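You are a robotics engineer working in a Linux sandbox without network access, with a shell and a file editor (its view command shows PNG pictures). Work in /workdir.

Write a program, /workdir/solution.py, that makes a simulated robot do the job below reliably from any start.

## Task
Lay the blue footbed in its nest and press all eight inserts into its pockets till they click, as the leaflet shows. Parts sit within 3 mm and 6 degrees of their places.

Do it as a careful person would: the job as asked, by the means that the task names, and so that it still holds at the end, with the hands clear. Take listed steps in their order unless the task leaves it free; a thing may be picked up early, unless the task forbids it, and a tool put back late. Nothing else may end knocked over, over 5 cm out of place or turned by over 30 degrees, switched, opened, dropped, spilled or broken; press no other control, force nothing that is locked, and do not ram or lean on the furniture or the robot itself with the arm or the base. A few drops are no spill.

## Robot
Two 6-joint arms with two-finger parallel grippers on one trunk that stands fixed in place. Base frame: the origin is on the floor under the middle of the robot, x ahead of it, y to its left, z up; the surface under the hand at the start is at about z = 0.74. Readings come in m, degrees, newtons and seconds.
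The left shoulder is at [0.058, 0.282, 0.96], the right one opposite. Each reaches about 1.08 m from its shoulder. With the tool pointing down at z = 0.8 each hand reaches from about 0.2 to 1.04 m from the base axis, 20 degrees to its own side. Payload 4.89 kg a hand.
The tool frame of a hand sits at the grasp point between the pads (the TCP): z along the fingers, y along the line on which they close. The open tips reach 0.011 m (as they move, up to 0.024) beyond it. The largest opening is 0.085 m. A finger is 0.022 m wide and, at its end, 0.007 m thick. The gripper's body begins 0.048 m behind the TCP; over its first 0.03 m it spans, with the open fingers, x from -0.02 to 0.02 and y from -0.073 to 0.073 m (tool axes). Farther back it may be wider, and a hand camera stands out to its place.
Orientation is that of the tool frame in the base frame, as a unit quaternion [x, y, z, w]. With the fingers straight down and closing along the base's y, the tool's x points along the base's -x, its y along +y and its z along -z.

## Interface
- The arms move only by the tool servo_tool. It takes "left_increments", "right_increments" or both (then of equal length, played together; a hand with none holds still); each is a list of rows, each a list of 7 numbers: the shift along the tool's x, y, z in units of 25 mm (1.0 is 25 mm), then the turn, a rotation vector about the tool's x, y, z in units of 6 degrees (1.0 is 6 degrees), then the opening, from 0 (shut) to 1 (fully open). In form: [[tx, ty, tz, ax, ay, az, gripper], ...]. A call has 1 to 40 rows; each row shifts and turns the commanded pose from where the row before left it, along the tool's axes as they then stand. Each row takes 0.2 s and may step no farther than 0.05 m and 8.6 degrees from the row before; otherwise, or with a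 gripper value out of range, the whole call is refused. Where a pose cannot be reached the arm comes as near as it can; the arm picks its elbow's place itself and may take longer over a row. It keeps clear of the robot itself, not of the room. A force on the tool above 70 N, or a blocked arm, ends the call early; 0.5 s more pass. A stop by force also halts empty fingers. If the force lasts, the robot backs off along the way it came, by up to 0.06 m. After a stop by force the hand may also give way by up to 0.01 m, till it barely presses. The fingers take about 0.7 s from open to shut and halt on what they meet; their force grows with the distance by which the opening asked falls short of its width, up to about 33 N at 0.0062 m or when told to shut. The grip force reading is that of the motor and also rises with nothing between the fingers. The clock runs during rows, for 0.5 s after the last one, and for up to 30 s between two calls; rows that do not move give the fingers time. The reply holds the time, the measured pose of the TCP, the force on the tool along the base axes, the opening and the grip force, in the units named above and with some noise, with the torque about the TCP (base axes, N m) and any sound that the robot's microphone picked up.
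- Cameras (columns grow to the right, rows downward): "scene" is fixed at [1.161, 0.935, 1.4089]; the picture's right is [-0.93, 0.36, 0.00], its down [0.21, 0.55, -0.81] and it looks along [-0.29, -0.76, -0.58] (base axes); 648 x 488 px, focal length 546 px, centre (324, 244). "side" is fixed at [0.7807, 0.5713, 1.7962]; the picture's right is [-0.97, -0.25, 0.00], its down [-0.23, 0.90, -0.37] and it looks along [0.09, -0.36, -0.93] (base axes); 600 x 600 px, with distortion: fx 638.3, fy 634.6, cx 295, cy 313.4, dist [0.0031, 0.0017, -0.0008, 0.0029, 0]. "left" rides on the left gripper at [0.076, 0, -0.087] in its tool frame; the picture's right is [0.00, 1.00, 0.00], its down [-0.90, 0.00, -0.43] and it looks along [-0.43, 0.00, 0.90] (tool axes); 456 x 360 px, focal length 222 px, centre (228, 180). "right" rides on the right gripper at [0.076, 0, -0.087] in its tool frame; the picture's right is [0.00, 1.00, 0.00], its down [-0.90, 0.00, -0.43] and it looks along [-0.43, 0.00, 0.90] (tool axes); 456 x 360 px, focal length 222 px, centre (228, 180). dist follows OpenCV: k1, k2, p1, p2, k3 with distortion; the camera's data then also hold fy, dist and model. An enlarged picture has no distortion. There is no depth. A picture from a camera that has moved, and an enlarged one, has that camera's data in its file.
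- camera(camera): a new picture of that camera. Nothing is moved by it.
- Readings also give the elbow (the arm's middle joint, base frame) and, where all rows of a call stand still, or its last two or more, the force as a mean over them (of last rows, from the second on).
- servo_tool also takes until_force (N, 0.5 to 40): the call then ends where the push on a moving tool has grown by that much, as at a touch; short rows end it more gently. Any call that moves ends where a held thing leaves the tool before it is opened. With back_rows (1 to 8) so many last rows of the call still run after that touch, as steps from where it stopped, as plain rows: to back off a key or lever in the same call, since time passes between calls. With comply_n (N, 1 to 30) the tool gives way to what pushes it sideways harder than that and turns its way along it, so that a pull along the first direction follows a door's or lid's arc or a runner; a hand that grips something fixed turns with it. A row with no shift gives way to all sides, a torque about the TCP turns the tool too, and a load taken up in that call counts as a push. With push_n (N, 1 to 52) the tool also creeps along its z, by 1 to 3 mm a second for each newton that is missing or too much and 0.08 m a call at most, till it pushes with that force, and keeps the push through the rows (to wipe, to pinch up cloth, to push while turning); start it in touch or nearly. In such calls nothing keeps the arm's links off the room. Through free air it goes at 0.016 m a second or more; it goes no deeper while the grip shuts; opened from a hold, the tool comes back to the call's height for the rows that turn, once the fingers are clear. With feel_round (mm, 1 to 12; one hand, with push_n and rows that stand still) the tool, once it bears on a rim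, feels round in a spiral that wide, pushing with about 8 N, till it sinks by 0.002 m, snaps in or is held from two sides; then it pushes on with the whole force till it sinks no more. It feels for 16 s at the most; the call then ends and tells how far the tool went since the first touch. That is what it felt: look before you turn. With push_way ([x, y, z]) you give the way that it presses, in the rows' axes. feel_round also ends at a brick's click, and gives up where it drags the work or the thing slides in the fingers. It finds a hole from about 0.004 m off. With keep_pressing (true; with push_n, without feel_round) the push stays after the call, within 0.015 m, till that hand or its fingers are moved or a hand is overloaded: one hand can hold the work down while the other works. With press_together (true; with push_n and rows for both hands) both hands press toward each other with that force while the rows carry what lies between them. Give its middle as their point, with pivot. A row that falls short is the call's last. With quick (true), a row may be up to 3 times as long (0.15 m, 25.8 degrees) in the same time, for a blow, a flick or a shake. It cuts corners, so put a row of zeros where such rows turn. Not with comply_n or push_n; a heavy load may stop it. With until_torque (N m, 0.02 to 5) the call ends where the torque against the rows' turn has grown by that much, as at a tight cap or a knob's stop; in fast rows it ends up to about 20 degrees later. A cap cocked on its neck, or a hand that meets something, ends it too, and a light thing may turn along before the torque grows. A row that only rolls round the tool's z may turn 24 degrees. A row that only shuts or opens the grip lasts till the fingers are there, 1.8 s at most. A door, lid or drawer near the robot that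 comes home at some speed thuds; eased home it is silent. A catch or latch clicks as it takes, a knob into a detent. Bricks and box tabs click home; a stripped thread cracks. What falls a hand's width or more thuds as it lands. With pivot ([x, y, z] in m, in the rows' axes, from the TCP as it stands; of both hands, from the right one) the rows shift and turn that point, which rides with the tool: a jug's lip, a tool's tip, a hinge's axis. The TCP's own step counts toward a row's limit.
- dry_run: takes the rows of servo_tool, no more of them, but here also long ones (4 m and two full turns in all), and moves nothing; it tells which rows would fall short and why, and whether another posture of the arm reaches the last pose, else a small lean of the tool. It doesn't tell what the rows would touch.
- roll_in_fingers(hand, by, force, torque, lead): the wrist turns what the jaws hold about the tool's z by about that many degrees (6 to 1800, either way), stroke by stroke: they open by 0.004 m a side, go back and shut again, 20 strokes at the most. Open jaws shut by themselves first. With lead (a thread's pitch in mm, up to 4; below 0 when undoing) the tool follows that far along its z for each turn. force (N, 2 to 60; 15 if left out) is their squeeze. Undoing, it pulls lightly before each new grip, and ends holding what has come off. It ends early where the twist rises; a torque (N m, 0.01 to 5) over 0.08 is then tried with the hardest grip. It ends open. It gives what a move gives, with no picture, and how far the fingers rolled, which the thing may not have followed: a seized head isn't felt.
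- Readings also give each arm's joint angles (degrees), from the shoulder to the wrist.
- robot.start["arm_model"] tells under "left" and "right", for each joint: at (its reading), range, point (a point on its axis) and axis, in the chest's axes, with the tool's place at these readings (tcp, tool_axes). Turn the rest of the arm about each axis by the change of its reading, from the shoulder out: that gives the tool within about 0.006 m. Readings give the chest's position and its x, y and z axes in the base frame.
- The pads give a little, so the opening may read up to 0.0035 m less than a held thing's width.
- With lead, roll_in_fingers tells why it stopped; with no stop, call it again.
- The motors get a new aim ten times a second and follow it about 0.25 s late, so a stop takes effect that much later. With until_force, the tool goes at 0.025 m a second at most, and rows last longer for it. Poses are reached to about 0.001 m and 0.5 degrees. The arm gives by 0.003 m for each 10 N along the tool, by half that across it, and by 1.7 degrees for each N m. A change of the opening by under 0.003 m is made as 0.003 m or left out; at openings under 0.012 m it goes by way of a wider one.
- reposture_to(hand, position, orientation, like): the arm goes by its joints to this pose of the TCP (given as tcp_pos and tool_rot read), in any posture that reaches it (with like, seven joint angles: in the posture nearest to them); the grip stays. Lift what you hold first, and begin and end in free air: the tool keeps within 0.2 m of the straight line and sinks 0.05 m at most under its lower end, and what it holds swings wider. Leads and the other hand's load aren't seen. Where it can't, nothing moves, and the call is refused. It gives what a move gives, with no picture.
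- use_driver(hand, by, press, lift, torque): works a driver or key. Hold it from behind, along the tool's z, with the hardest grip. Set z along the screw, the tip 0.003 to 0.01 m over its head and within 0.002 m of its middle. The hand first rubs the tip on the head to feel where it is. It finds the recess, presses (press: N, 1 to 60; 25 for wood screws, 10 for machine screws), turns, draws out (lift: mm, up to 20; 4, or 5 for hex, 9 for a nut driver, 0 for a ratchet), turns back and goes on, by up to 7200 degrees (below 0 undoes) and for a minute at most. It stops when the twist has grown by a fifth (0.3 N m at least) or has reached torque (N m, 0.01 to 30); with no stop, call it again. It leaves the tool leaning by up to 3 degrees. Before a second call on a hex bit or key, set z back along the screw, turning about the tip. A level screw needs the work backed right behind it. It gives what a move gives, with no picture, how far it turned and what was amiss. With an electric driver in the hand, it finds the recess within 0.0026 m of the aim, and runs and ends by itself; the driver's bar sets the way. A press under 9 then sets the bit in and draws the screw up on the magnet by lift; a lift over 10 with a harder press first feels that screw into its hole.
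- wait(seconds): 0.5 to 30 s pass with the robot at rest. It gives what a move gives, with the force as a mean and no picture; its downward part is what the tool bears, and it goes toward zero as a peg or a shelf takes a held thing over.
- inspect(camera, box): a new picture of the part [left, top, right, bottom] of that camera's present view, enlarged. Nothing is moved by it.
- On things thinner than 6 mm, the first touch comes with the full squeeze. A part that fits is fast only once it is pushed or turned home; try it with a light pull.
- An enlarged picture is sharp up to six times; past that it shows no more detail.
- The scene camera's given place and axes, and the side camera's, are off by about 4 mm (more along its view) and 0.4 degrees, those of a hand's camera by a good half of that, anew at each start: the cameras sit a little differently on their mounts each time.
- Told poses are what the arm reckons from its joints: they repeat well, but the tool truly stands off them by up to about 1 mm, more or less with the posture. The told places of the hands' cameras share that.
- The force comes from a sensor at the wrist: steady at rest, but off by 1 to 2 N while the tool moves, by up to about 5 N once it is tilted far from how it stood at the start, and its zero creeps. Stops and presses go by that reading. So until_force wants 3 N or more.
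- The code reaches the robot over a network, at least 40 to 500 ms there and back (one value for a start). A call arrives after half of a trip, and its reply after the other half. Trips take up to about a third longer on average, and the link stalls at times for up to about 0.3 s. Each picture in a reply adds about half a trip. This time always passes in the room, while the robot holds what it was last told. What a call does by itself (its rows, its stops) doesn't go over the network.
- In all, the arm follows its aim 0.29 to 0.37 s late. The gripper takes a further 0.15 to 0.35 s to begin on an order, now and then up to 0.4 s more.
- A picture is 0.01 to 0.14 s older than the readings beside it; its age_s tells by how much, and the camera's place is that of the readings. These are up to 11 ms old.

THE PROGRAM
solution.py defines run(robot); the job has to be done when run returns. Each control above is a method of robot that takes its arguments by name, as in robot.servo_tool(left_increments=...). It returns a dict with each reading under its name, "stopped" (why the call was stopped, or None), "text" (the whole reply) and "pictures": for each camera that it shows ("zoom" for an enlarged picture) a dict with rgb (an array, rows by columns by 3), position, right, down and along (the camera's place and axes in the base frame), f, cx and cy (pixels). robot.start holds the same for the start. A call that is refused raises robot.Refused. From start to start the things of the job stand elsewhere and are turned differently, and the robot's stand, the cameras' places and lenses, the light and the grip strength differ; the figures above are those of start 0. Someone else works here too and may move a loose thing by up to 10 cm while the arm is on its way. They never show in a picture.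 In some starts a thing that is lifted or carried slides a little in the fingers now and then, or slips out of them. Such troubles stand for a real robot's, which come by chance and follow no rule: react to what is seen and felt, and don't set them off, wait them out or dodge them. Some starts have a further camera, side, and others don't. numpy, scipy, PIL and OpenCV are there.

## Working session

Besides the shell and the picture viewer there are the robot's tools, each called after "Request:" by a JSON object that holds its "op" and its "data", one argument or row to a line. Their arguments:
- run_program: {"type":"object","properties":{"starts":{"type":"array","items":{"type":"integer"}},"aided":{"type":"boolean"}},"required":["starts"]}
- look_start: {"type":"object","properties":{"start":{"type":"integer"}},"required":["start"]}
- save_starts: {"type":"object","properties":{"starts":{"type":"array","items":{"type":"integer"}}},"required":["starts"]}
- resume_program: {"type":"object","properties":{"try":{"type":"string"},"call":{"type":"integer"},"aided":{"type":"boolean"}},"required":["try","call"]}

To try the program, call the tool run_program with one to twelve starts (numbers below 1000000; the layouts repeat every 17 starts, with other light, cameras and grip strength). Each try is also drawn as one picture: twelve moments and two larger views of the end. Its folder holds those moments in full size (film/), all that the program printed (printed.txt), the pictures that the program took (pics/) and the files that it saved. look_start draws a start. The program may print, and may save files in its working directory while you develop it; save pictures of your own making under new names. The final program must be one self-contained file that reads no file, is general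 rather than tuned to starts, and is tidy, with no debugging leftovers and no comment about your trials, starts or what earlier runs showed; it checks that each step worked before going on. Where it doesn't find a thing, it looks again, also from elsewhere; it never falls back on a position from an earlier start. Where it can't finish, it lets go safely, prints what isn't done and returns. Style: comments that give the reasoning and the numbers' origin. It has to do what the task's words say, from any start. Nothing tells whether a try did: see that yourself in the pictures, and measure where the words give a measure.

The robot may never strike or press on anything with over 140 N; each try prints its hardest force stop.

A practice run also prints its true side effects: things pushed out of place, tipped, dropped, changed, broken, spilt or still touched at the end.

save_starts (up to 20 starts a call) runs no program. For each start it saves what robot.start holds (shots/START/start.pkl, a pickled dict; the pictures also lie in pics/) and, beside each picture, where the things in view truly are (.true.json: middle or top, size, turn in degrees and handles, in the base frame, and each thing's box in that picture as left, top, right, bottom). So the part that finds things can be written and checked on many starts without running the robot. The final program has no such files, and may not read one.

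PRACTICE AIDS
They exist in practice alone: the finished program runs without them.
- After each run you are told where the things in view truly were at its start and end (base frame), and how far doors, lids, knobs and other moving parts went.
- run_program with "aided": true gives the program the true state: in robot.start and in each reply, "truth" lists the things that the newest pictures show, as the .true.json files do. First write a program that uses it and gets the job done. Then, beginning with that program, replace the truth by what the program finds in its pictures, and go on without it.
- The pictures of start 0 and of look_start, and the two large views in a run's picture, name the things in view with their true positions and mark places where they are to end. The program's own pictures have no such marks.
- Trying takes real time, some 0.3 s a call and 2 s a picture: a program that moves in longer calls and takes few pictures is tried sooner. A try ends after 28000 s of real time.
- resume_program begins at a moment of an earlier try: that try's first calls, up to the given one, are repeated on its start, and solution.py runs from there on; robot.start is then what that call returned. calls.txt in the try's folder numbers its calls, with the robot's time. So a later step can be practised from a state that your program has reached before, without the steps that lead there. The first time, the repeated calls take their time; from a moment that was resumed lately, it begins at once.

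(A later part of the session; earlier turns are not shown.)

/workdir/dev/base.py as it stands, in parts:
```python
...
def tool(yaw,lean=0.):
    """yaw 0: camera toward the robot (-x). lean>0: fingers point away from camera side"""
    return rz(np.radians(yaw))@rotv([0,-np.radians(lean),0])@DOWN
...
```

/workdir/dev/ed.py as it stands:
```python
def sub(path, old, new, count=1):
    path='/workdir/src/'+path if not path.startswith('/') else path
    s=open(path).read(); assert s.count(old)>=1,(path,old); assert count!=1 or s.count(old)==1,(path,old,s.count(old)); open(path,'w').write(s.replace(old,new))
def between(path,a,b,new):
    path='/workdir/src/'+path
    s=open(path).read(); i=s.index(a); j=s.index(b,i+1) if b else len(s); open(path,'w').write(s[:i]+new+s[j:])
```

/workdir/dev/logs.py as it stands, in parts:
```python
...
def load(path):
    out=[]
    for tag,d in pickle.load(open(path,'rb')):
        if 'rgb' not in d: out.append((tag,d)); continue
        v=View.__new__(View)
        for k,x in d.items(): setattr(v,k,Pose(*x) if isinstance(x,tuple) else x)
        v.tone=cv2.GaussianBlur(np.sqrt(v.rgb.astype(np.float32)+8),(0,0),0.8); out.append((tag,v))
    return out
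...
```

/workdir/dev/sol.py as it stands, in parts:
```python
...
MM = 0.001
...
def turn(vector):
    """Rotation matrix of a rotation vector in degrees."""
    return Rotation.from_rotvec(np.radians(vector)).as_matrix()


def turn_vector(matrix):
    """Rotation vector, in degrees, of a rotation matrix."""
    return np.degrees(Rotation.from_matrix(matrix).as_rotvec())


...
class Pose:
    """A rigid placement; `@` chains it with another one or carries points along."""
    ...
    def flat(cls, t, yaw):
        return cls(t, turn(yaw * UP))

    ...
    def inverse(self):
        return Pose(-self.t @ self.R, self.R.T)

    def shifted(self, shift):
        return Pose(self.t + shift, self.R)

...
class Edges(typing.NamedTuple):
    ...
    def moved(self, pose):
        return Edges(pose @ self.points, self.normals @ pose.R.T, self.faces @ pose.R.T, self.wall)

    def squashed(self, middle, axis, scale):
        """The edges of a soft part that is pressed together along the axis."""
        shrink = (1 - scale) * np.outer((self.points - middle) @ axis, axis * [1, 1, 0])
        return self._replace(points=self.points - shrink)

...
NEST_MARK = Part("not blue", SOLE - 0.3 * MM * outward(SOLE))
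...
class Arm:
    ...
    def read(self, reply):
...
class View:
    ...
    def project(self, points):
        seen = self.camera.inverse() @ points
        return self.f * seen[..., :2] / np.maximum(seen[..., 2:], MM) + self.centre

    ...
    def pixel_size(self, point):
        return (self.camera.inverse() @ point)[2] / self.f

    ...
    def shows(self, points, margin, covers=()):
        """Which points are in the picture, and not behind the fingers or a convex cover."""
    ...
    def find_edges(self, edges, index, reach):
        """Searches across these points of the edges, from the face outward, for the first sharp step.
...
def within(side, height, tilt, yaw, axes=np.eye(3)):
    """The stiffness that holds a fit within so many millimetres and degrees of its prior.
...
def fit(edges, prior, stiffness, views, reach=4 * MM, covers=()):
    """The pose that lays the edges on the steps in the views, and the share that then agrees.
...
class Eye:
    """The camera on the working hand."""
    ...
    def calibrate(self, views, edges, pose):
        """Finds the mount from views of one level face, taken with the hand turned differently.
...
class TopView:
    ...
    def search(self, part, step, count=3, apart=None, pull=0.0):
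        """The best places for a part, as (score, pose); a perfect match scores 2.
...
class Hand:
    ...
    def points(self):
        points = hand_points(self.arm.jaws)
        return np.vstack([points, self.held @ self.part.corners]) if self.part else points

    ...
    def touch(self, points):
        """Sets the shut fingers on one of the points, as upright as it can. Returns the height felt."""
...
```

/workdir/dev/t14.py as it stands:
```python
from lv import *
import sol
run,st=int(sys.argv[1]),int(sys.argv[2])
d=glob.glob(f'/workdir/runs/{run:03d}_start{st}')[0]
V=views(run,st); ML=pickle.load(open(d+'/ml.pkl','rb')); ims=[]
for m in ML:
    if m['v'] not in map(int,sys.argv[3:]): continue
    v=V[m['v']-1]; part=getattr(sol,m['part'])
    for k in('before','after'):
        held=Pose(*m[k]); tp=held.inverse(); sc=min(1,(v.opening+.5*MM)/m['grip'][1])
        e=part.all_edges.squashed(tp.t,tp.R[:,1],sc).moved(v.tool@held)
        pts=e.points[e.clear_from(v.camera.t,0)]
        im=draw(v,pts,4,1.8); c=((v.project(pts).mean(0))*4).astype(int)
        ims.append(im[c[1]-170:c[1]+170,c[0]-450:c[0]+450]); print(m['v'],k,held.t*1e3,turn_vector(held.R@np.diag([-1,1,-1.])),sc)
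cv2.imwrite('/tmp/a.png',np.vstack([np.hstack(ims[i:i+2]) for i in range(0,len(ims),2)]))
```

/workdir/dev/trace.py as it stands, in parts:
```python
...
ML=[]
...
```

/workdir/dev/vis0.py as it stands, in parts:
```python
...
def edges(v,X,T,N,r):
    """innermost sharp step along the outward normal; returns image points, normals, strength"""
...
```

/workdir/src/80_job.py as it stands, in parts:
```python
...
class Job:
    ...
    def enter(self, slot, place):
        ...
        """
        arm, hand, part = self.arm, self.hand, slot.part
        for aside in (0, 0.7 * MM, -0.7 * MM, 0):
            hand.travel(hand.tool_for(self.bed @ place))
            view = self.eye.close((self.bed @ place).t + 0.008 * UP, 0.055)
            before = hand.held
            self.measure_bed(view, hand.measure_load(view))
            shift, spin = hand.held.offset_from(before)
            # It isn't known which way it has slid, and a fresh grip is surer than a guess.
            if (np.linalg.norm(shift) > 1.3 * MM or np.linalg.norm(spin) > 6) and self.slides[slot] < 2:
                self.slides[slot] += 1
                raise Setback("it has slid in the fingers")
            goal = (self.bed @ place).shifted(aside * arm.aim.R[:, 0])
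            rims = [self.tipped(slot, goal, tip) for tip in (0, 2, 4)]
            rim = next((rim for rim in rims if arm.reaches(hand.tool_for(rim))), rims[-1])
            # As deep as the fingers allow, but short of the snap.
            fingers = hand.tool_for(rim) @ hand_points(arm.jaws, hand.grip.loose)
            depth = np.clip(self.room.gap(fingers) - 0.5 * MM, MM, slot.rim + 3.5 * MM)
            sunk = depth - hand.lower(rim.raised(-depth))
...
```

```bash
cd /workdir && python3 - <<'EOF'
import glob,re,numpy as np
np.set_printoptions(suppress=True,precision=2,linewidth=200)
A=[]
for d in sorted(glob.glob('runs/02[0567]_*')):
    T=open(d+'/trace.txt').read()
    c=re.findall(r'calibrated \(.*? y(\S+) .*?d\((.*?)\)',T)[-1]; x=np.array(c[1].replace('|','').split(),float)
    mk=float(re.findall(r' mark \(.*? y(\S+) ',T)[0])
    L=T.split('\n'); ys=[]
    for i,l in enumerate(L):
        m=re.search(r'in hand d\((.*?)\)',l)
        if m and any('took' in t for t in L[i-3:i]): ys.append(np.array(m[1].replace('|','').split(),float))
    ys=np.array(ys); lf=re.findall(r'leaflet ([\d.]+)\n',T)
    print(d[-12:],x,'dyaw %.1f'%(float(c[0])-mk),'inhand y %.2f x %.2f'%(np.median(ys[:,1]),np.median(ys[:,0]+.72*ys[:,2])),lf[-2:]); A.append(x)
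print(np.mean(A,0),np.std(A,0))
EOF
```

```text
020_start102 [-1.86 -3.32 -6.46 -0.    0.2  -0.8 ] dyaw 0.9 inhand y 0.45 x 0.02 ['0.68', '0.64']
020_start103 [-3.37 -0.18 -0.83  0.1   0.    0.  ] dyaw 0.0 inhand y 0.12 x -0.03 ['0.71', '0.74']
020_start104 [-1.22  1.77 -1.89  0.2  -0.1  -0.  ] dyaw 0.0 inhand y 0.11 x -0.27 ['0.81', '0.84']
020_start105 [-3.39  2.97  3.31 -0.2   0.2  -0.1 ] dyaw 0.2 inhand y 0.05 x 0.08 ['0.79', '0.82']
020_start106 [-1.68 -0.54 -0.35 -0.1  -0.   -0.  ] dyaw 0.0 inhand y 0.08 x -0.08 ['0.83', '0.82']
020_start107 [-0.14 -0.73  7.21 -0.2  -0.2  -0.1 ] dyaw 0.1 inhand y 0.17 x -0.16 ['0.74', '0.82']
020_start108 [-0.79 -1.94 -0.17 -0.   -0.2  -0.1 ] dyaw 0.1 inhand y -0.04 x -0.10 ['0.79', '0.80']
020_start109 [ 0.81  0.17 -2.69 -0.   -0.1  -0.  ] dyaw 0.0 inhand y -0.13 x -0.16 ['0.73', '0.80']
020_start110 [ 0.43 -1.11 -2.13 -0.2  -0.2  -0.1 ] dyaw 0.0 inhand y 0.07 x -0.19 ['0.88', '0.79']
020_start111 [-0.62  1.16 -3.41  0.1  -0.2  -0.  ] dyaw -0.1 inhand y 0.09 x -0.05 ['0.68', '0.84']
020_start112 [ 0.58 -2.12 -1.72  0.   -0.3  -0.1 ] dyaw 0.1 inhand y 0.06 x 0.14 ['0.76', '0.81']
020_start118 [ 0.58 -2.09 -0.09 -0.2  -0.2  -0.1 ] dyaw 0.0 inhand y 0.02 x 0.13 ['0.81', '0.77']
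025_start200 [ 1.3  -0.08 -1.18 -0.    0.1   0.  ] dyaw -0.1 inhand y 0.22 x -0.16 ['0.84', '0.85']
025_start201 [0.21 2.32 3.74 0.1  0.   0.  ] dyaw 0.0 inhand y -0.02 x -0.09 ['0.80', '0.85']
025_start202 [-0.47 -0.89  0.25 -0.1  -0.1  -0.  ] dyaw 0.0 inhand y 0.13 x -0.03 ['0.84', '0.84']
025_start203 [ 1.76 -1.06  1.52  0.3  -0.1  -0.1 ] dyaw -0.1 inhand y 0.15 x -0.11 ['0.84', '0.85']
025_start204 [-2.   -0.4   4.65 -0.1   0.2   0.1 ] dyaw -0.1 inhand y -0.08 x 0.06 ['0.75', '0.82']
025_start205 [ 2.25 -1.04  1.5  -0.1  -0.1  -0.  ] dyaw 0.0 inhand y -0.09 x -0.22 ['0.86', '0.83']
025_start206 [-4.93 -1.47  1.3  -0.1  -0.2  -0.  ] dyaw -0.1 inhand y -0.12 x -0.32 ['0.84', '0.84']
025_start207 [-0.33 -1.75  1.69  0.1  -0.1  -0.2 ] dyaw 0.1 inhand y 0.25 x 0.07 ['0.81', '0.82']
025_start208 [-0.92  0.06  6.92  0.1  -0.4   1.1 ] dyaw 3.5 inhand y -0.48 x -0.03 ['0.59', '0.63']
025_start209 [ 1.64  0.44  1.25 -0.3   0.1   0.  ] dyaw 0.0 inhand y -0.16 x 0.03 ['0.87', '0.81']
025_start210 [2.19 0.01 2.69 0.   0.1  0.  ] dyaw -0.1 inhand y 0.02 x 0.08 ['0.82', '0.84']
025_start211 [ 0.58 -0.05 -2.54  0.1   0.1   0.  ] dyaw -3.8 inhand y -0.08 x 0.10 ['0.71', '0.83']
026_start212 [ 1.14 -1.48  0.78  0.   -0.3  -0.1 ] dyaw -0.1 inhand y 0.23 x -0.14 ['0.81', '0.81']
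026_start213 [-0.29 -0.52  1.68  0.2  -0.2  -0.1 ] dyaw -0.1 inhand y 0.33 x -0.23 ['0.79', '0.82']
026_start214 [ 0.77 -2.32  3.46 -0.4  -0.1   0.3 ] dyaw -0.4 inhand y -0.05 x -0.05 ['0.81', '0.85']
026_start215 [-1.95 -1.79  2.77 -0.2  -0.4  -0.1 ] dyaw 0.0 inhand y -0.04 x -0.02 ['0.81', '0.81']
026_start216 [ 0.91  0.94 -6.03 -0.2   0.    0.  ] dyaw -3.0 inhand y 0.09 x -0.03 ['0.79', '0.86']
026_start217 [ 0.32 -2.37  5.38 -0.2   0.1   0.1 ] dyaw -0.1 inhand y -0.06 x 0.01 ['0.75', '0.81']
026_start218 [-1.    0.49 -0.64 -0.    0.1   0.1 ] dyaw 0.0 inhand y -0.12 x 0.08 ['0.84', '0.82']
026_start219 [ 0.08 -0.85 -5.82  0.   -0.2  -0.1 ] dyaw 0.0 inhand y -0.13 x -0.34 ['0.72', '0.86']
026_start220 [ 2.15 -0.93  1.58  0.3   0.1   0.  ] dyaw -0.2 inhand y -0.06 x -0.06 ['0.86', '0.84']
026_start221 [-0.21  1.75 -1.6  -0.   -0.1   0.8 ] dyaw -0.8 inhand y -0.38 x -0.30 ['0.89', '0.80']
026_start222 [0.75 1.41 1.05 0.1  0.2  0.1 ] dyaw 0.0 inhand y -0.02 x -0.19 ['0.84', '0.83']
026_start223 [ 0.77 -0.12  1.17 -0.2   0.    0.1 ] dyaw 0.0 inhand y -0.41 x -0.30 ['0.91', '0.86']
027_start223 [ 1.65 -0.64  1.03 -0.4  -0.1  -0.1 ] dyaw -3.2 inhand y -0.04 x -0.09 ['0.89', '0.85']
027_start224 [-0.18  0.89 -1.61 -0.2   0.7  -1.2 ] dyaw 1.5 inhand y 0.52 x -0.18 ['0.89', '0.57']
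027_start225 [-2.57  0.03  3.47 -0.    0.   -0.  ] dyaw 0.0 inhand y 0.06 x -0.06 ['0.85', '0.82']
027_start226 [-1.62 -2.71 -4.66 -0.1  -0.    0.  ] dyaw -0.1 inhand y 0.00 x -0.03 ['0.73', '0.81']
027_start227 [ 1.81  0.47  2.43  0.2  -0.5  -0.1 ] dyaw -0.1 inhand y 0.12 x -0.05 ['0.83', '0.82']
027_start228 [-1.43 -0.27  0.73  0.1  -0.2  -0.1 ] dyaw 0.0 inhand y 0.06 x -0.07 ['0.85', '0.83']
[-0.2  -0.43  0.42 -0.04 -0.06 -0.02] [1.62 1.37 3.13 0.17 0.21 0.32]
```

```bash
cd /workdir/dev && cp sol.py sol_old.py && python3 - <<'EOF'
from ed import *
between('40_vision.py','''        The face's height is known by touch. The mount''','''        self.mount, face = arrange(x)''','''        The face's height is known by touch. The priors are that the mount is said to be off by about
        2.5 mm and 0.25 degrees, and the arm by 0.5 mm in each view. Returns the face's pose.
        """
        def arrange(x):
            mount = Pose(x[:3] * MM, turn(x[3:6]))
            for view, offset in zip(views, x[9:].reshape(-1, 3)):
                view.camera = (view.told @ mount).shifted(offset * MM)
            return mount, Pose.flat(pose.t + [x[6] * MM, x[7] * MM, 0], pose.yaw + x[8])

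        def misses(x):
            face = arrange(x)[1]
            off = np.concatenate([((view.project(face @ edges.points[index]) - pixels) * across).sum(1)
                                  * view.pixel_size(face.t) / MM for view, index, pixels, across in sightings])
            # In millimetres, and levelled off so that stray steps don't count.
            return np.r_[span / 2 * np.tanh(2 * off / span), x[:3] / 2.5, x[3:6] / 0.25, x[9:] / 0.5]

        x = np.zeros(9 + 3 * len(views))
        for span in (8, 5, 3, 1.5, 1):
            placed = edges.moved(arrange(x)[1])
            shown = [np.flatnonzero(view.shows(placed.points, 3 * MM)) for view in views]
            sightings = [(view, *view.find_edges(placed, index, span * MM))
                         for view, index in zip(views, shown)]
            x = least_squares(misses, x).x
''')
EOF
cd .. && dev/build.sh dev/trace.py && cd dev && cat > t19.py <<'EOF'
from lv import *
import re,sol,sol_old,types
np.set_printoptions(suppress=True,precision=2,linewidth=200)
R=[]
for d in sorted(glob.glob(sys.argv[1])):
    T=open(d+'/trace.txt').read(); V=[v for t,v in load(d+'/log.pkl')]; ML=pickle.load(open(d+'/ml.pkl','rb'))
    n,z=re.findall(r'v(\d+)\]  calibrated \(\S+ \S+ (\S+)',T)[-1]; n=int(n)
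    mk=[m for m in re.findall(r'v(\d+)\]  mark \((\S+) (\S+) \S+ y(\S+)',T) if int(m[0])<n][-1]
    p=Pose.flat([float(mk[1])*MM,float(mk[2])*MM,float(z)*MM],float(mk[3]))
    line=d[-12:]; row=[]
    for M in (sol_old,sol):
        e=types.SimpleNamespace(); vs=V[n-3:n]
        face=M.Eye.calibrate(e,vs,NEST_MARK.edges,p)
        fixed=within(.1,.1,.05,.05); sh=min(fit(NEST_MARK.edges,Pose(face.t,face.R),fixed,[v],MM)[1] for v in vs)
        mount=Pose(e.mount.t,e.mount.R); ys=[]; prev=None
        for m in ML:
            first = prev is None or not np.allclose(prev['after'][0],m['before'][0]); prev=m
            if m['part'] in('FOOTBED',) or not first: continue
            v=V[m['v']-1]; v.camera=v.told@mount; part=getattr(sol,m['part']); held=Pose(*m['before']); tp=held.inverse()
            ex=v.tool@held; ax=ex.R@Pose(*m['grip'][0]).R
            r=max((fit(part.all_edges.squashed(tp.t,tp.R[:,1],min(1,(v.opening+k*MM)/m['grip'][1])),ex,within(2,.3,(.5,1.5),2 if part.twins else .01,ax),[v],2*MM) for k in(-.5,.5,1.5)),key=share_of)
            ys.append(np.r_[((v.tool.inverse()@r[0]).t-held.t)*1e3,r[1]])
        ys=np.median(ys,0); row+=[ys[0]+.72*ys[2],ys[1],ys[3],sh]
        line+=' | %s %s sh %.2f x %.2f y %.2f s %.2f'%(np.round(mount.t*1e3,1),np.round(turn_vector(mount.R),1),sh,*row[-4:-1])
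    print(line,flush=True); R.append(row)
print(np.mean(R,0),np.std(R,0))
EOF
(python3 t19.py '/workdir/runs/02[05]_*' > /tmp/c1.txt & python3 t19.py '/workdir/runs/02[67]_*' > /tmp/c2.txt; wait); cat /tmp/c1.txt /tmp/c2.txt
```

```text
Traceback (most recent call last):
  File "/workdir/dev/t19.py", line 13, in <module>
    face=M.Eye.calibrate(e,vs,NEST_MARK.edges,p)
  File "/workdir/dev/sol_old.py", line 624, in calibrate
    placed = edges.moved(arrange(x)[1])
                         ~~~~~~~^^^
  File "/workdir/dev/sol_old.py", line 612, in arrange
    view.camera = view.told @ mount
                  ~~~~~~~~~~^~~~~~~
  File "/workdir/dev/sol.py", line 60, in __matmul__
    return np.asarray(other) @ self.R.T + self.t
           ~~~~~~~~~~~~~~~~~~^~~~~~~~~~
ValueError: matmul: Input operand 0 does not have enough dimensions (has 0, gufunc core with signature (n?,k),(k,m?)->(n?,m?) requires 1)
Traceback (most recent call last):
  File "/workdir/dev/t19.py", line 13, in <module>
    face=M.Eye.calibrate(e,vs,NEST_MARK.edges,p)
  File "/workdir/dev/sol_old.py", line 624, in calibrate
    placed = edges.moved(arrange(x)[1])
                         ~~~~~~~^^^
  File "/workdir/dev/sol_old.py", line 612, in arrange
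    view.camera = view.told @ mount
                  ~~~~~~~~~~^~~~~~~
  File "/workdir/dev/sol.py", line 60, in __matmul__
    return np.asarray(other) @ self.R.T + self.t
           ~~~~~~~~~~~~~~~~~~^~~~~~~~~~
ValueError: matmul: Input operand 0 does not have enough dimensions (has 0, gufunc core with signature (n?,k),(k,m?)->(n?,m?) requires 1)
```

```bash
cd /workdir/dev && sed -i 's/^R=\[\]/R=[]; sol_old.Pose=sol.Pose/' t19.py && (python3 t19.py '/workdir/runs/02[05]_*' > /tmp/c1.txt & python3 t19.py '/workdir/runs/02[67]_*' > /tmp/c2.txt; wait); cat /tmp/c1.txt /tmp/c2.txt | sed 's/_start/ /; s/  */ /g'
```

```text
020 102 | [-1.9 -3.3 -6.5] [-0. 0.2 -0.8] sh 0.96 x 0.01 y 0.75 s 0.78 | [-1.4 -2.8 -6.2] [ 0. -0.1 -0. ] sh 0.96 x -0.28 y 0.03 s 0.85
020 103 | [-3.4 -0.2 -0.9] [0.1 0. 0. ] sh 0.95 x -0.14 y 0.54 s 0.82 | [-3.3 -0.5 -1. ] [0. 0. 0.] sh 0.96 x -0.00 y 0.52 s 0.82
020 104 | [-1.2 1.8 -1.9] [ 0.2 -0.1 -0. ] sh 0.96 x -0.30 y 0.25 s 0.84 | [-1.3 1.3 -2. ] [ 0.1 -0.1 -0. ] sh 0.96 x -0.12 y 0.17 s 0.84
020 105 | [-3.4 3. 3.3] [-0.2 0.2 -0.1] sh 0.95 x 0.03 y 0.08 s 0.81 | [-2.7 2.8 3.2] [-0.2 -0. -0. ] sh 0.96 x 0.08 y 0.35 s 0.81
020 106 | [-1.7 -0.5 -0.4] [-0.1 -0. -0. ] sh 0.96 x -0.07 y 0.20 s 0.83 | [-1.5 -0.3 -0.3] [-0. -0.1 -0. ] sh 0.96 x -0.16 y 0.32 s 0.83
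020 107 | [-0.1 -0.7 7.2] [-0.2 -0.2 -0.1] sh 0.97 x -0.38 y 0.26 s 0.86 | [-0.5 -0.5 7.1] [-0.1 -0.1 -0. ] sh 0.97 x -0.45 y 0.08 s 0.86
020 108 | [-0.8 -1.9 -0.2] [-0. -0.2 -0.1] sh 0.96 x -0.13 y -0.12 s 0.85 | [-1. -1.4 -0. ] [ 0.1 -0.1 -0.1] sh 0.97 x -0.43 y -0.22 s 0.85
020 109 | [ 0.8 0.2 -2.7] [-0. -0.1 -0. ] sh 0.94 x -0.17 y -0.26 s 0.84 | [ 0.7 -0.1 -2.7] [-0.1 -0. -0. ] sh 0.95 x -0.02 y -0.27 s 0.84
020 110 | [ 0.4 -1.1 -2.2] [-0.2 -0.2 -0.1] sh 0.95 x -0.22 y 0.19 s 0.81 | [ 0.1 -0.8 -2.1] [-0.1 -0.1 -0.1] sh 0.95 x -0.33 y 0.05 s 0.81
020 111 | [-0.6 1.2 -3.4] [ 0.1 -0.2 -0. ] sh 0.94 x -0.05 y 0.13 s 0.81 | [-1.1 1. -3.3] [ 0. -0.1 -0. ] sh 0.95 x -0.01 y -0.07 s 0.81
020 112 | [ 0.6 -2.1 -1.8] [ 0. -0.3 -0.1] sh 0.96 x 0.13 y 0.13 s 0.85 | [ 0. -1.7 -1.6] [ 0.1 -0.1 -0.1] sh 0.96 x -0.12 y -0.15 s 0.85
020 118 | [ 0.6 -2.1 -0.1] [-0.2 -0.2 -0.1] sh 0.96 x 0.18 y 0.04 s 0.83 | [ 0.6 -1.4 0.1] [ 0. -0.1 -0.1] sh 0.97 x -0.18 y 0.03 s 0.82
025 200 | [ 1.3 -0.1 -1.2] [-0. 0.1 0. ] sh 0.95 x -0.21 y 0.32 s 0.86 | [ 1.6 -0.2 -1.3] [-0.1 0. -0. ] sh 0.96 x -0.14 y 0.46 s 0.86
025 201 | [0.2 2.3 3.7] [0.1 0. 0. ] sh 0.95 x -0.11 y -0.01 s 0.87 | [0.2 1.8 3.5] [-0. 0. 0.] sh 0.95 x 0.07 y -0.02 s 0.88
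025 202 | [-0.5 -0.9 0.2] [-0.1 -0.1 -0. ] sh 0.97 x -0.09 y 0.29 s 0.86 | [-0.5 -0.8 0.2] [-0. -0.1 -0. ] sh 0.97 x -0.12 y 0.28 s 0.86
025 203 | [ 1.8 -1. 1.5] [ 0.3 -0.1 -0.1] sh 0.94 x -0.17 y 0.29 s 0.89 | [ 1.1 -1.7 1.2] [ 0.1 -0. -0. ] sh 0.95 x 0.20 y -0.16 s 0.91
025 204 | [-2. -0.4 4.6] [-0.1 0.2 0.1] sh 0.97 x 0.04 y -0.17 s 0.85 | [-1.5 -0.2 4.6] [-0. 0.1 0.1] sh 0.97 x -0.06 y 0.12 s 0.86
025 205 | [ 2.3 -1. 1.5] [-0.1 -0.1 -0. ] sh 0.97 x -0.23 y -0.19 s 0.88 | [ 1.9 -1. 1.4] [-0.1 -0. -0. ] sh 0.97 x -0.25 y -0.41 s 0.88
025 206 | [-4.9 -1.5 1.3] [-0.1 -0.2 -0. ] sh 0.97 x -0.40 y -0.20 s 0.82 | [-4.6 -1.2 1.4] [-0.1 -0.2 -0.1] sh 0.97 x -0.49 y 0.09 s 0.82
025 207 | [-0.3 -1.7 1.7] [ 0.1 -0.1 -0.2] sh 0.97 x 0.04 y 0.44 s 0.85 | [-0.6 -1.8 1.6] [ 0.1 -0.1 -0. ] sh 0.97 x 0.08 y 0.11 s 0.86
025 208 | [-0.9 0.1 6.9] [ 0.1 -0.4 1.1] sh 0.94 x -0.14 y -1.05 s 0.86 | [-1.3 -0.1 6.8] [0. 0. 0.] sh 0.95 x -0.01 y 0.06 s 0.85
025 209 | [1.6 0.5 1.2] [-0.3 0.1 0. ] sh 0.96 x 0.03 y -0.27 s 0.85 | [2. 0.8 1.3] [-0.2 0. 0. ] sh 0.96 x -0.14 y -0.07 s 0.85
025 210 | [2.2 0. 2.7] [0. 0.1 0. ] sh 0.96 x 0.03 y 0.09 s 0.81 | [ 2.4 -0. 2.5] [0. 0.1 0. ] sh 0.97 x 0.08 y 0.11 s 0.81
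025 211 | [ 0.6 -0. -2.6] [0.1 0.1 0. ] sh 0.97 x 0.06 y -0.19 s 0.85 | [ 0.9 -0.2 -2.6] [0.1 0. 0. ] sh 0.97 x 0.12 y -0.06 s 0.85
[-0.09 0.06 0.84 0.96 -0.11 0.06 0.84 0.96] [0.15 0.35 0.02 0.01 0.18 0.22 0.03 0.01]
026 212 | [ 1.1 -1.5 0.7] [ 0. -0.3 -0.1] sh 0.96 x -0.17 y 0.40 s 0.84 | [ 0.4 -1.4 0.7] [ 0. -0.1 -0.1] sh 0.96 x -0.18 y 0.07 s 0.81
026 213 | [-0.3 -0.5 1.6] [ 0.1 -0.2 -0.1] sh 0.96 x -0.26 y 0.42 s 0.86 | [-0.6 -0.6 1.7] [ 0.1 -0.1 -0.1] sh 0.96 x -0.25 y 0.28 s 0.86
026 214 | [ 0.8 -2.3 3.4] [-0.4 -0.1 0.3] sh 0.95 x -0.10 y -0.11 s 0.79 | [ 0.7 -1.8 3.5] [-0.3 -0. -0. ] sh 0.95 x -0.36 y 0.08 s 0.80
026 215 | [-2. -1.8 2.7] [-0.2 -0.4 -0.1] sh 0.95 x -0.09 y -0.04 s 0.81 | [-2.3 -1. 3. ] [-0. -0.2 -0.1] sh 0.96 x -0.54 y -0.03 s 0.82
026 216 | [ 0.9 1. -6.1] [-0.2 0. 0. ] sh 0.96 x -0.02 y 0.27 s 0.85 | [ 0.9 1.2 -5.9] [-0.1 0. 0. ] sh 0.96 x -0.09 y 0.29 s 0.85
026 217 | [ 0.3 -2.4 5.4] [-0.2 0.1 0.1] sh 0.96 x -0.01 y -0.09 s 0.82 | [ 0.6 -1.8 5.4] [-0.1 0.1 0. ] sh 0.97 x -0.34 y 0.04 s 0.83
026 218 | [-1. 0.5 -0.7] [-0. 0.1 0.1] sh 0.94 x -0.08 y -0.32 s 0.86 | [-0.7 0.6 -0.6] [-0. 0.1 0. ] sh 0.94 x -0.14 y -0.13 s 0.86
026 219 | [ 0.1 -0.8 -5.9] [ 0. -0.2 -0.1] sh 0.95 x -0.27 y -0.25 s 0.79 | [ 0.2 -0.7 -5.8] [ 0.1 -0.2 -0.1] sh 0.96 x -0.30 y -0.12 s 0.79
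026 220 | [ 2.2 -0.9 1.5] [0.3 0.1 0. ] sh 0.96 x -0.08 y -0.10 s 0.84 | [ 2.1 -1.2 1.5] [0.2 0.1 0. ] sh 0.96 x 0.04 y -0.18 s 0.84
026 221 | [-0.2 1.8 -1.6] [-0. -0.1 0.8] sh 0.96 x -0.32 y -0.77 s 0.83 | [-0.2 1.6 -1.7] [-0. 0.2 0.1] sh 0.97 x -0.24 y -0.03 s 0.84
026 222 | [0.7 1.4 1. ] [0.1 0.2 0.1] sh 0.95 x -0.29 y -0.06 s 0.85 | [0.8 1.1 0.9] [-0. 0.1 0. ] sh 0.96 x -0.12 y -0.08 s 0.85
026 223 | [ 0.8 -0.1 1.1] [-0.2 0. 0.1] sh 0.96 x -0.40 y -0.70 s 0.75 | [1.1 0.1 1.2] [-0.1 -0. -0. ] sh 0.96 x -0.51 y -0.46 s 0.76
027 223 | [ 1.7 -0.6 1. ] [-0.4 -0.1 -0.1] sh 0.96 x -0.15 y -0.09 s 0.84 | [1.3 0.2 1.2] [-0.1 -0. -0. ] sh 0.97 x -0.48 y -0.25 s 0.84
027 224 | [-0.2 0.9 -1.6] [-0.2 0.7 -1.2] sh 0.96 x -0.21 y 1.44 s 0.82 | [ 0.4 1.1 -1.6] [-0.1 0.1 0. ] sh 0.96 x -0.31 y 0.20 s 0.83
027 225 | [-2.6 0. 3.4] [-0. 0. -0.] sh 0.97 x -0.11 y 0.08 s 0.85 | [-2.1 -0. 3.4] [-0. -0.1 -0. ] sh 0.97 x -0.04 y 0.35 s 0.85
027 226 | [-1.6 -2.7 -4.7] [-0.1 -0. 0. ] sh 0.95 x -0.03 y -0.00 s 0.84 | [-1.4 -2.3 -4.6] [ 0. -0. -0.] sh 0.96 x -0.21 y 0.12 s 0.85
027 227 | [1.8 0.5 2.4] [ 0.2 -0.5 -0.1] sh 0.96 x -0.37 y 0.34 s 0.76 | [1.1 0.2 2.2] [ 0.1 -0.3 -0.1] sh 0.96 x -0.21 y 0.13 s 0.74
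027 228 | [-1.4 -0.3 0.7] [ 0.1 -0.2 -0.1] sh 0.95 x -0.06 y 0.11 s 0.81 | [-1.4 -0.5 0.6] [-0. -0.2 -0.1] sh 0.96 x 0.04 y 0.14 s 0.81
[-0.17 0.03 0.82 0.96 -0.24 0.02 0.82 0.96] [0.12 0.47 0.03 0.01 0.17 0.2 0.03 0.01]
```

```bash
cd /workdir/dev && cp sol.py sol_old.py && sed -i 's|x\[:3\] / 2.5, x\[3:6\] / 0.25, x\[9:\] / 0.5\]|0.5 * np.r_[x[:3] / 2.5, x[3:6] / 0.25, x[9:] / 0.5]]|' sol_old.py && sed -i 's|x\[9:\] / 0.5\]|x[9:] / 0.25]|' sol.py && (python3 t19.py '/workdir/runs/02[05]_*' > /tmp/c1.txt & python3 t19.py '/workdir/runs/02[67]_*' > /tmp/c2.txt; wait); tail -n1 /tmp/c1.txt /tmp/c2.txt;  grep -h "102\|208\|221\|224" /tmp/c1.txt /tmp/c2.txt
```

```text
==> /tmp/c1.txt <==
[-0.1   0.08  0.84  0.96 -0.11  0.04  0.85  0.96] [0.17 0.21 0.03 0.01 0.16 0.2  0.02 0.01]

==> /tmp/c2.txt <==
[-0.23  0.07  0.82  0.96 -0.22  0.02  0.82  0.96] [0.16 0.23 0.03 0.01 0.15 0.2  0.03 0.01]
020_start102 | [-1.3 -3.1 -6.3] [-0.  -0.1 -0.1] sh 0.96 x -0.16 y 0.10 s 0.86 | [-1.5 -2.9 -6.3] [ 0.  -0.1 -0. ] sh 0.96 x -0.23 y -0.00 s 0.86
025_start208 | [-1.4 -0.   6.8] [0.1 0.  0. ] sh 0.95 x -0.04 y -0.07 s 0.86 | [-1.3  0.1  6.9] [0.1 0.  0.1] sh 0.95 x -0.12 y -0.06 s 0.86
026_start221 | [-0.6  1.7 -1.7] [-0.   0.3  0.1] sh 0.97 x -0.26 y -0.18 s 0.84 | [-0.2  1.6 -1.7] [-0.1  0.2  0.1] sh 0.97 x -0.24 y -0.02 s 0.84
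027_start224 | [ 0.2  1.  -1.6] [-0.1  0.1  0.1] sh 0.96 x -0.22 y 0.10 s 0.84 | [ 0.4  1.2 -1.6] [-0.1  0.1  0. ] sh 0.96 x -0.39 y 0.24 s 0.83
```

```bash
cd /workdir/dev && python3 - <<'EOF'
from ed import *
sub('40_vision.py','x[9:] / 0.5]','x[9:] / 0.25]')
sub('40_vision.py','''        The face's height is known by touch. The priors are that the mount is said to be off by about
        2.5 mm and 0.25 degrees, and the arm by 0.5 mm in each view. Returns the face's pose.
''','''        The face's height is known by touch. As priors, the mount is said to be off by about 2.5 mm
        and 0.25 degrees, and the arm's own error may change by 0.25 mm. Returns the face's pose.
''')
sub('40_vision.py','''        self.mount, face = arrange(x)
''','''        x[9:] = 0
        self.mount, face = arrange(x)
''')
sub('40_vision.py','''            off = np.concatenate([((view.project(face @ edges.points[index]) - pixels) * across).sum(1)
                                  * view.pixel_size(face.t) / MM for view, index, pixels, across in sightings])
''','''            off = np.concatenate(
                [((view.project(face @ edges.points[index]) - pixels) * across).sum(1)
                 * view.pixel_size(face.t) / MM for view, index, pixels, across in sightings])
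''')
sub('80_job.py','''            # It isn't known which way it has slid, and a fresh grip is surer than a guess.
            if (np.linalg.norm(shift) > 1.3 * MM or np.linalg.norm(spin) > 6) and self.slides[slot] < 2:
''','''            # The view doesn't tell which way along the pads it went; a fresh grip is surer than a guess.
            if (np.hypot(*shift[::2]) > 1.3 * MM or abs(spin[1]) > 8) and self.slides[slot] < 2:
''')
EOF
cd .. && dev/build.sh dev/trace.py && awk 'length>110' src/*.py; cd dev; python3 t19.py '/workdir/runs/027_*' | cut -c1-200; python3 t14.py 27 224 43;  python3 lv.py 27 224 35 36 43
```

```text
027_start223 | [1.5 0.1 1.2] [-0.2 -0.1 -0. ] sh 0.97 x -0.44 y -0.19 s 0.84 | [1.4 0.1 1.2] [-0.2 -0.  -0. ] sh 0.95 x -0.42 y -0.21 s 0.84
027_start224 | [ 0.2  1.  -1.6] [-0.1  0.1  0.1] sh 0.96 x -0.22 y 0.10 s 0.84 | [ 0.4  1.2 -1.6] [-0.1  0.1  0. ] sh 0.96 x -0.39 y 0.24 s 0.83
027_start225 | [-2.1  0.   3.4] [-0.  -0.1 -0. ] sh 0.97 x -0.06 y 0.36 s 0.85 | [-2.2 -0.   3.4] [-0. -0. -0.] sh 0.97 x -0.05 y 0.27 s 0.85
027_start226 | [-1.5 -2.5 -4.6] [-0. -0. -0.] sh 0.96 x -0.13 y 0.10 s 0.84 | [-1.5 -2.4 -4.6] [-0. -0. -0.] sh 0.95 x -0.15 y 0.08 s 0.84
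027_start227 | [1.7 0.5 2.3] [ 0.2 -0.4 -0.2] sh 0.96 x -0.37 y 0.40 s 0.76 | [1.2 0.2 2.3] [ 0.1 -0.3 -0.1] sh 0.96 x -0.22 y 0.18 s 0.75
027_start228 | [-1.  -0.7  0.6] [-0.1 -0.3 -0.1] sh 0.96 x 0.07 y 0.32 s 0.82 | [-1.5 -0.5  0.6] [ 0.  -0.2 -0.1] sh 0.95 x 0.01 y 0.10 s 0.81
[-0.19  0.18  0.82  0.96 -0.2   0.11  0.82  0.96] [0.18 0.2  0.03 0.01 0.16 0.16 0.04 0.01]
43 before [ 1.85  0.   19.67] [-0.23  7.92  0.33] 0.9888888888888888
43 after [ 0.81  0.52 19.81] [-0.27  8.2   0.34] 0.9888888888888888
```

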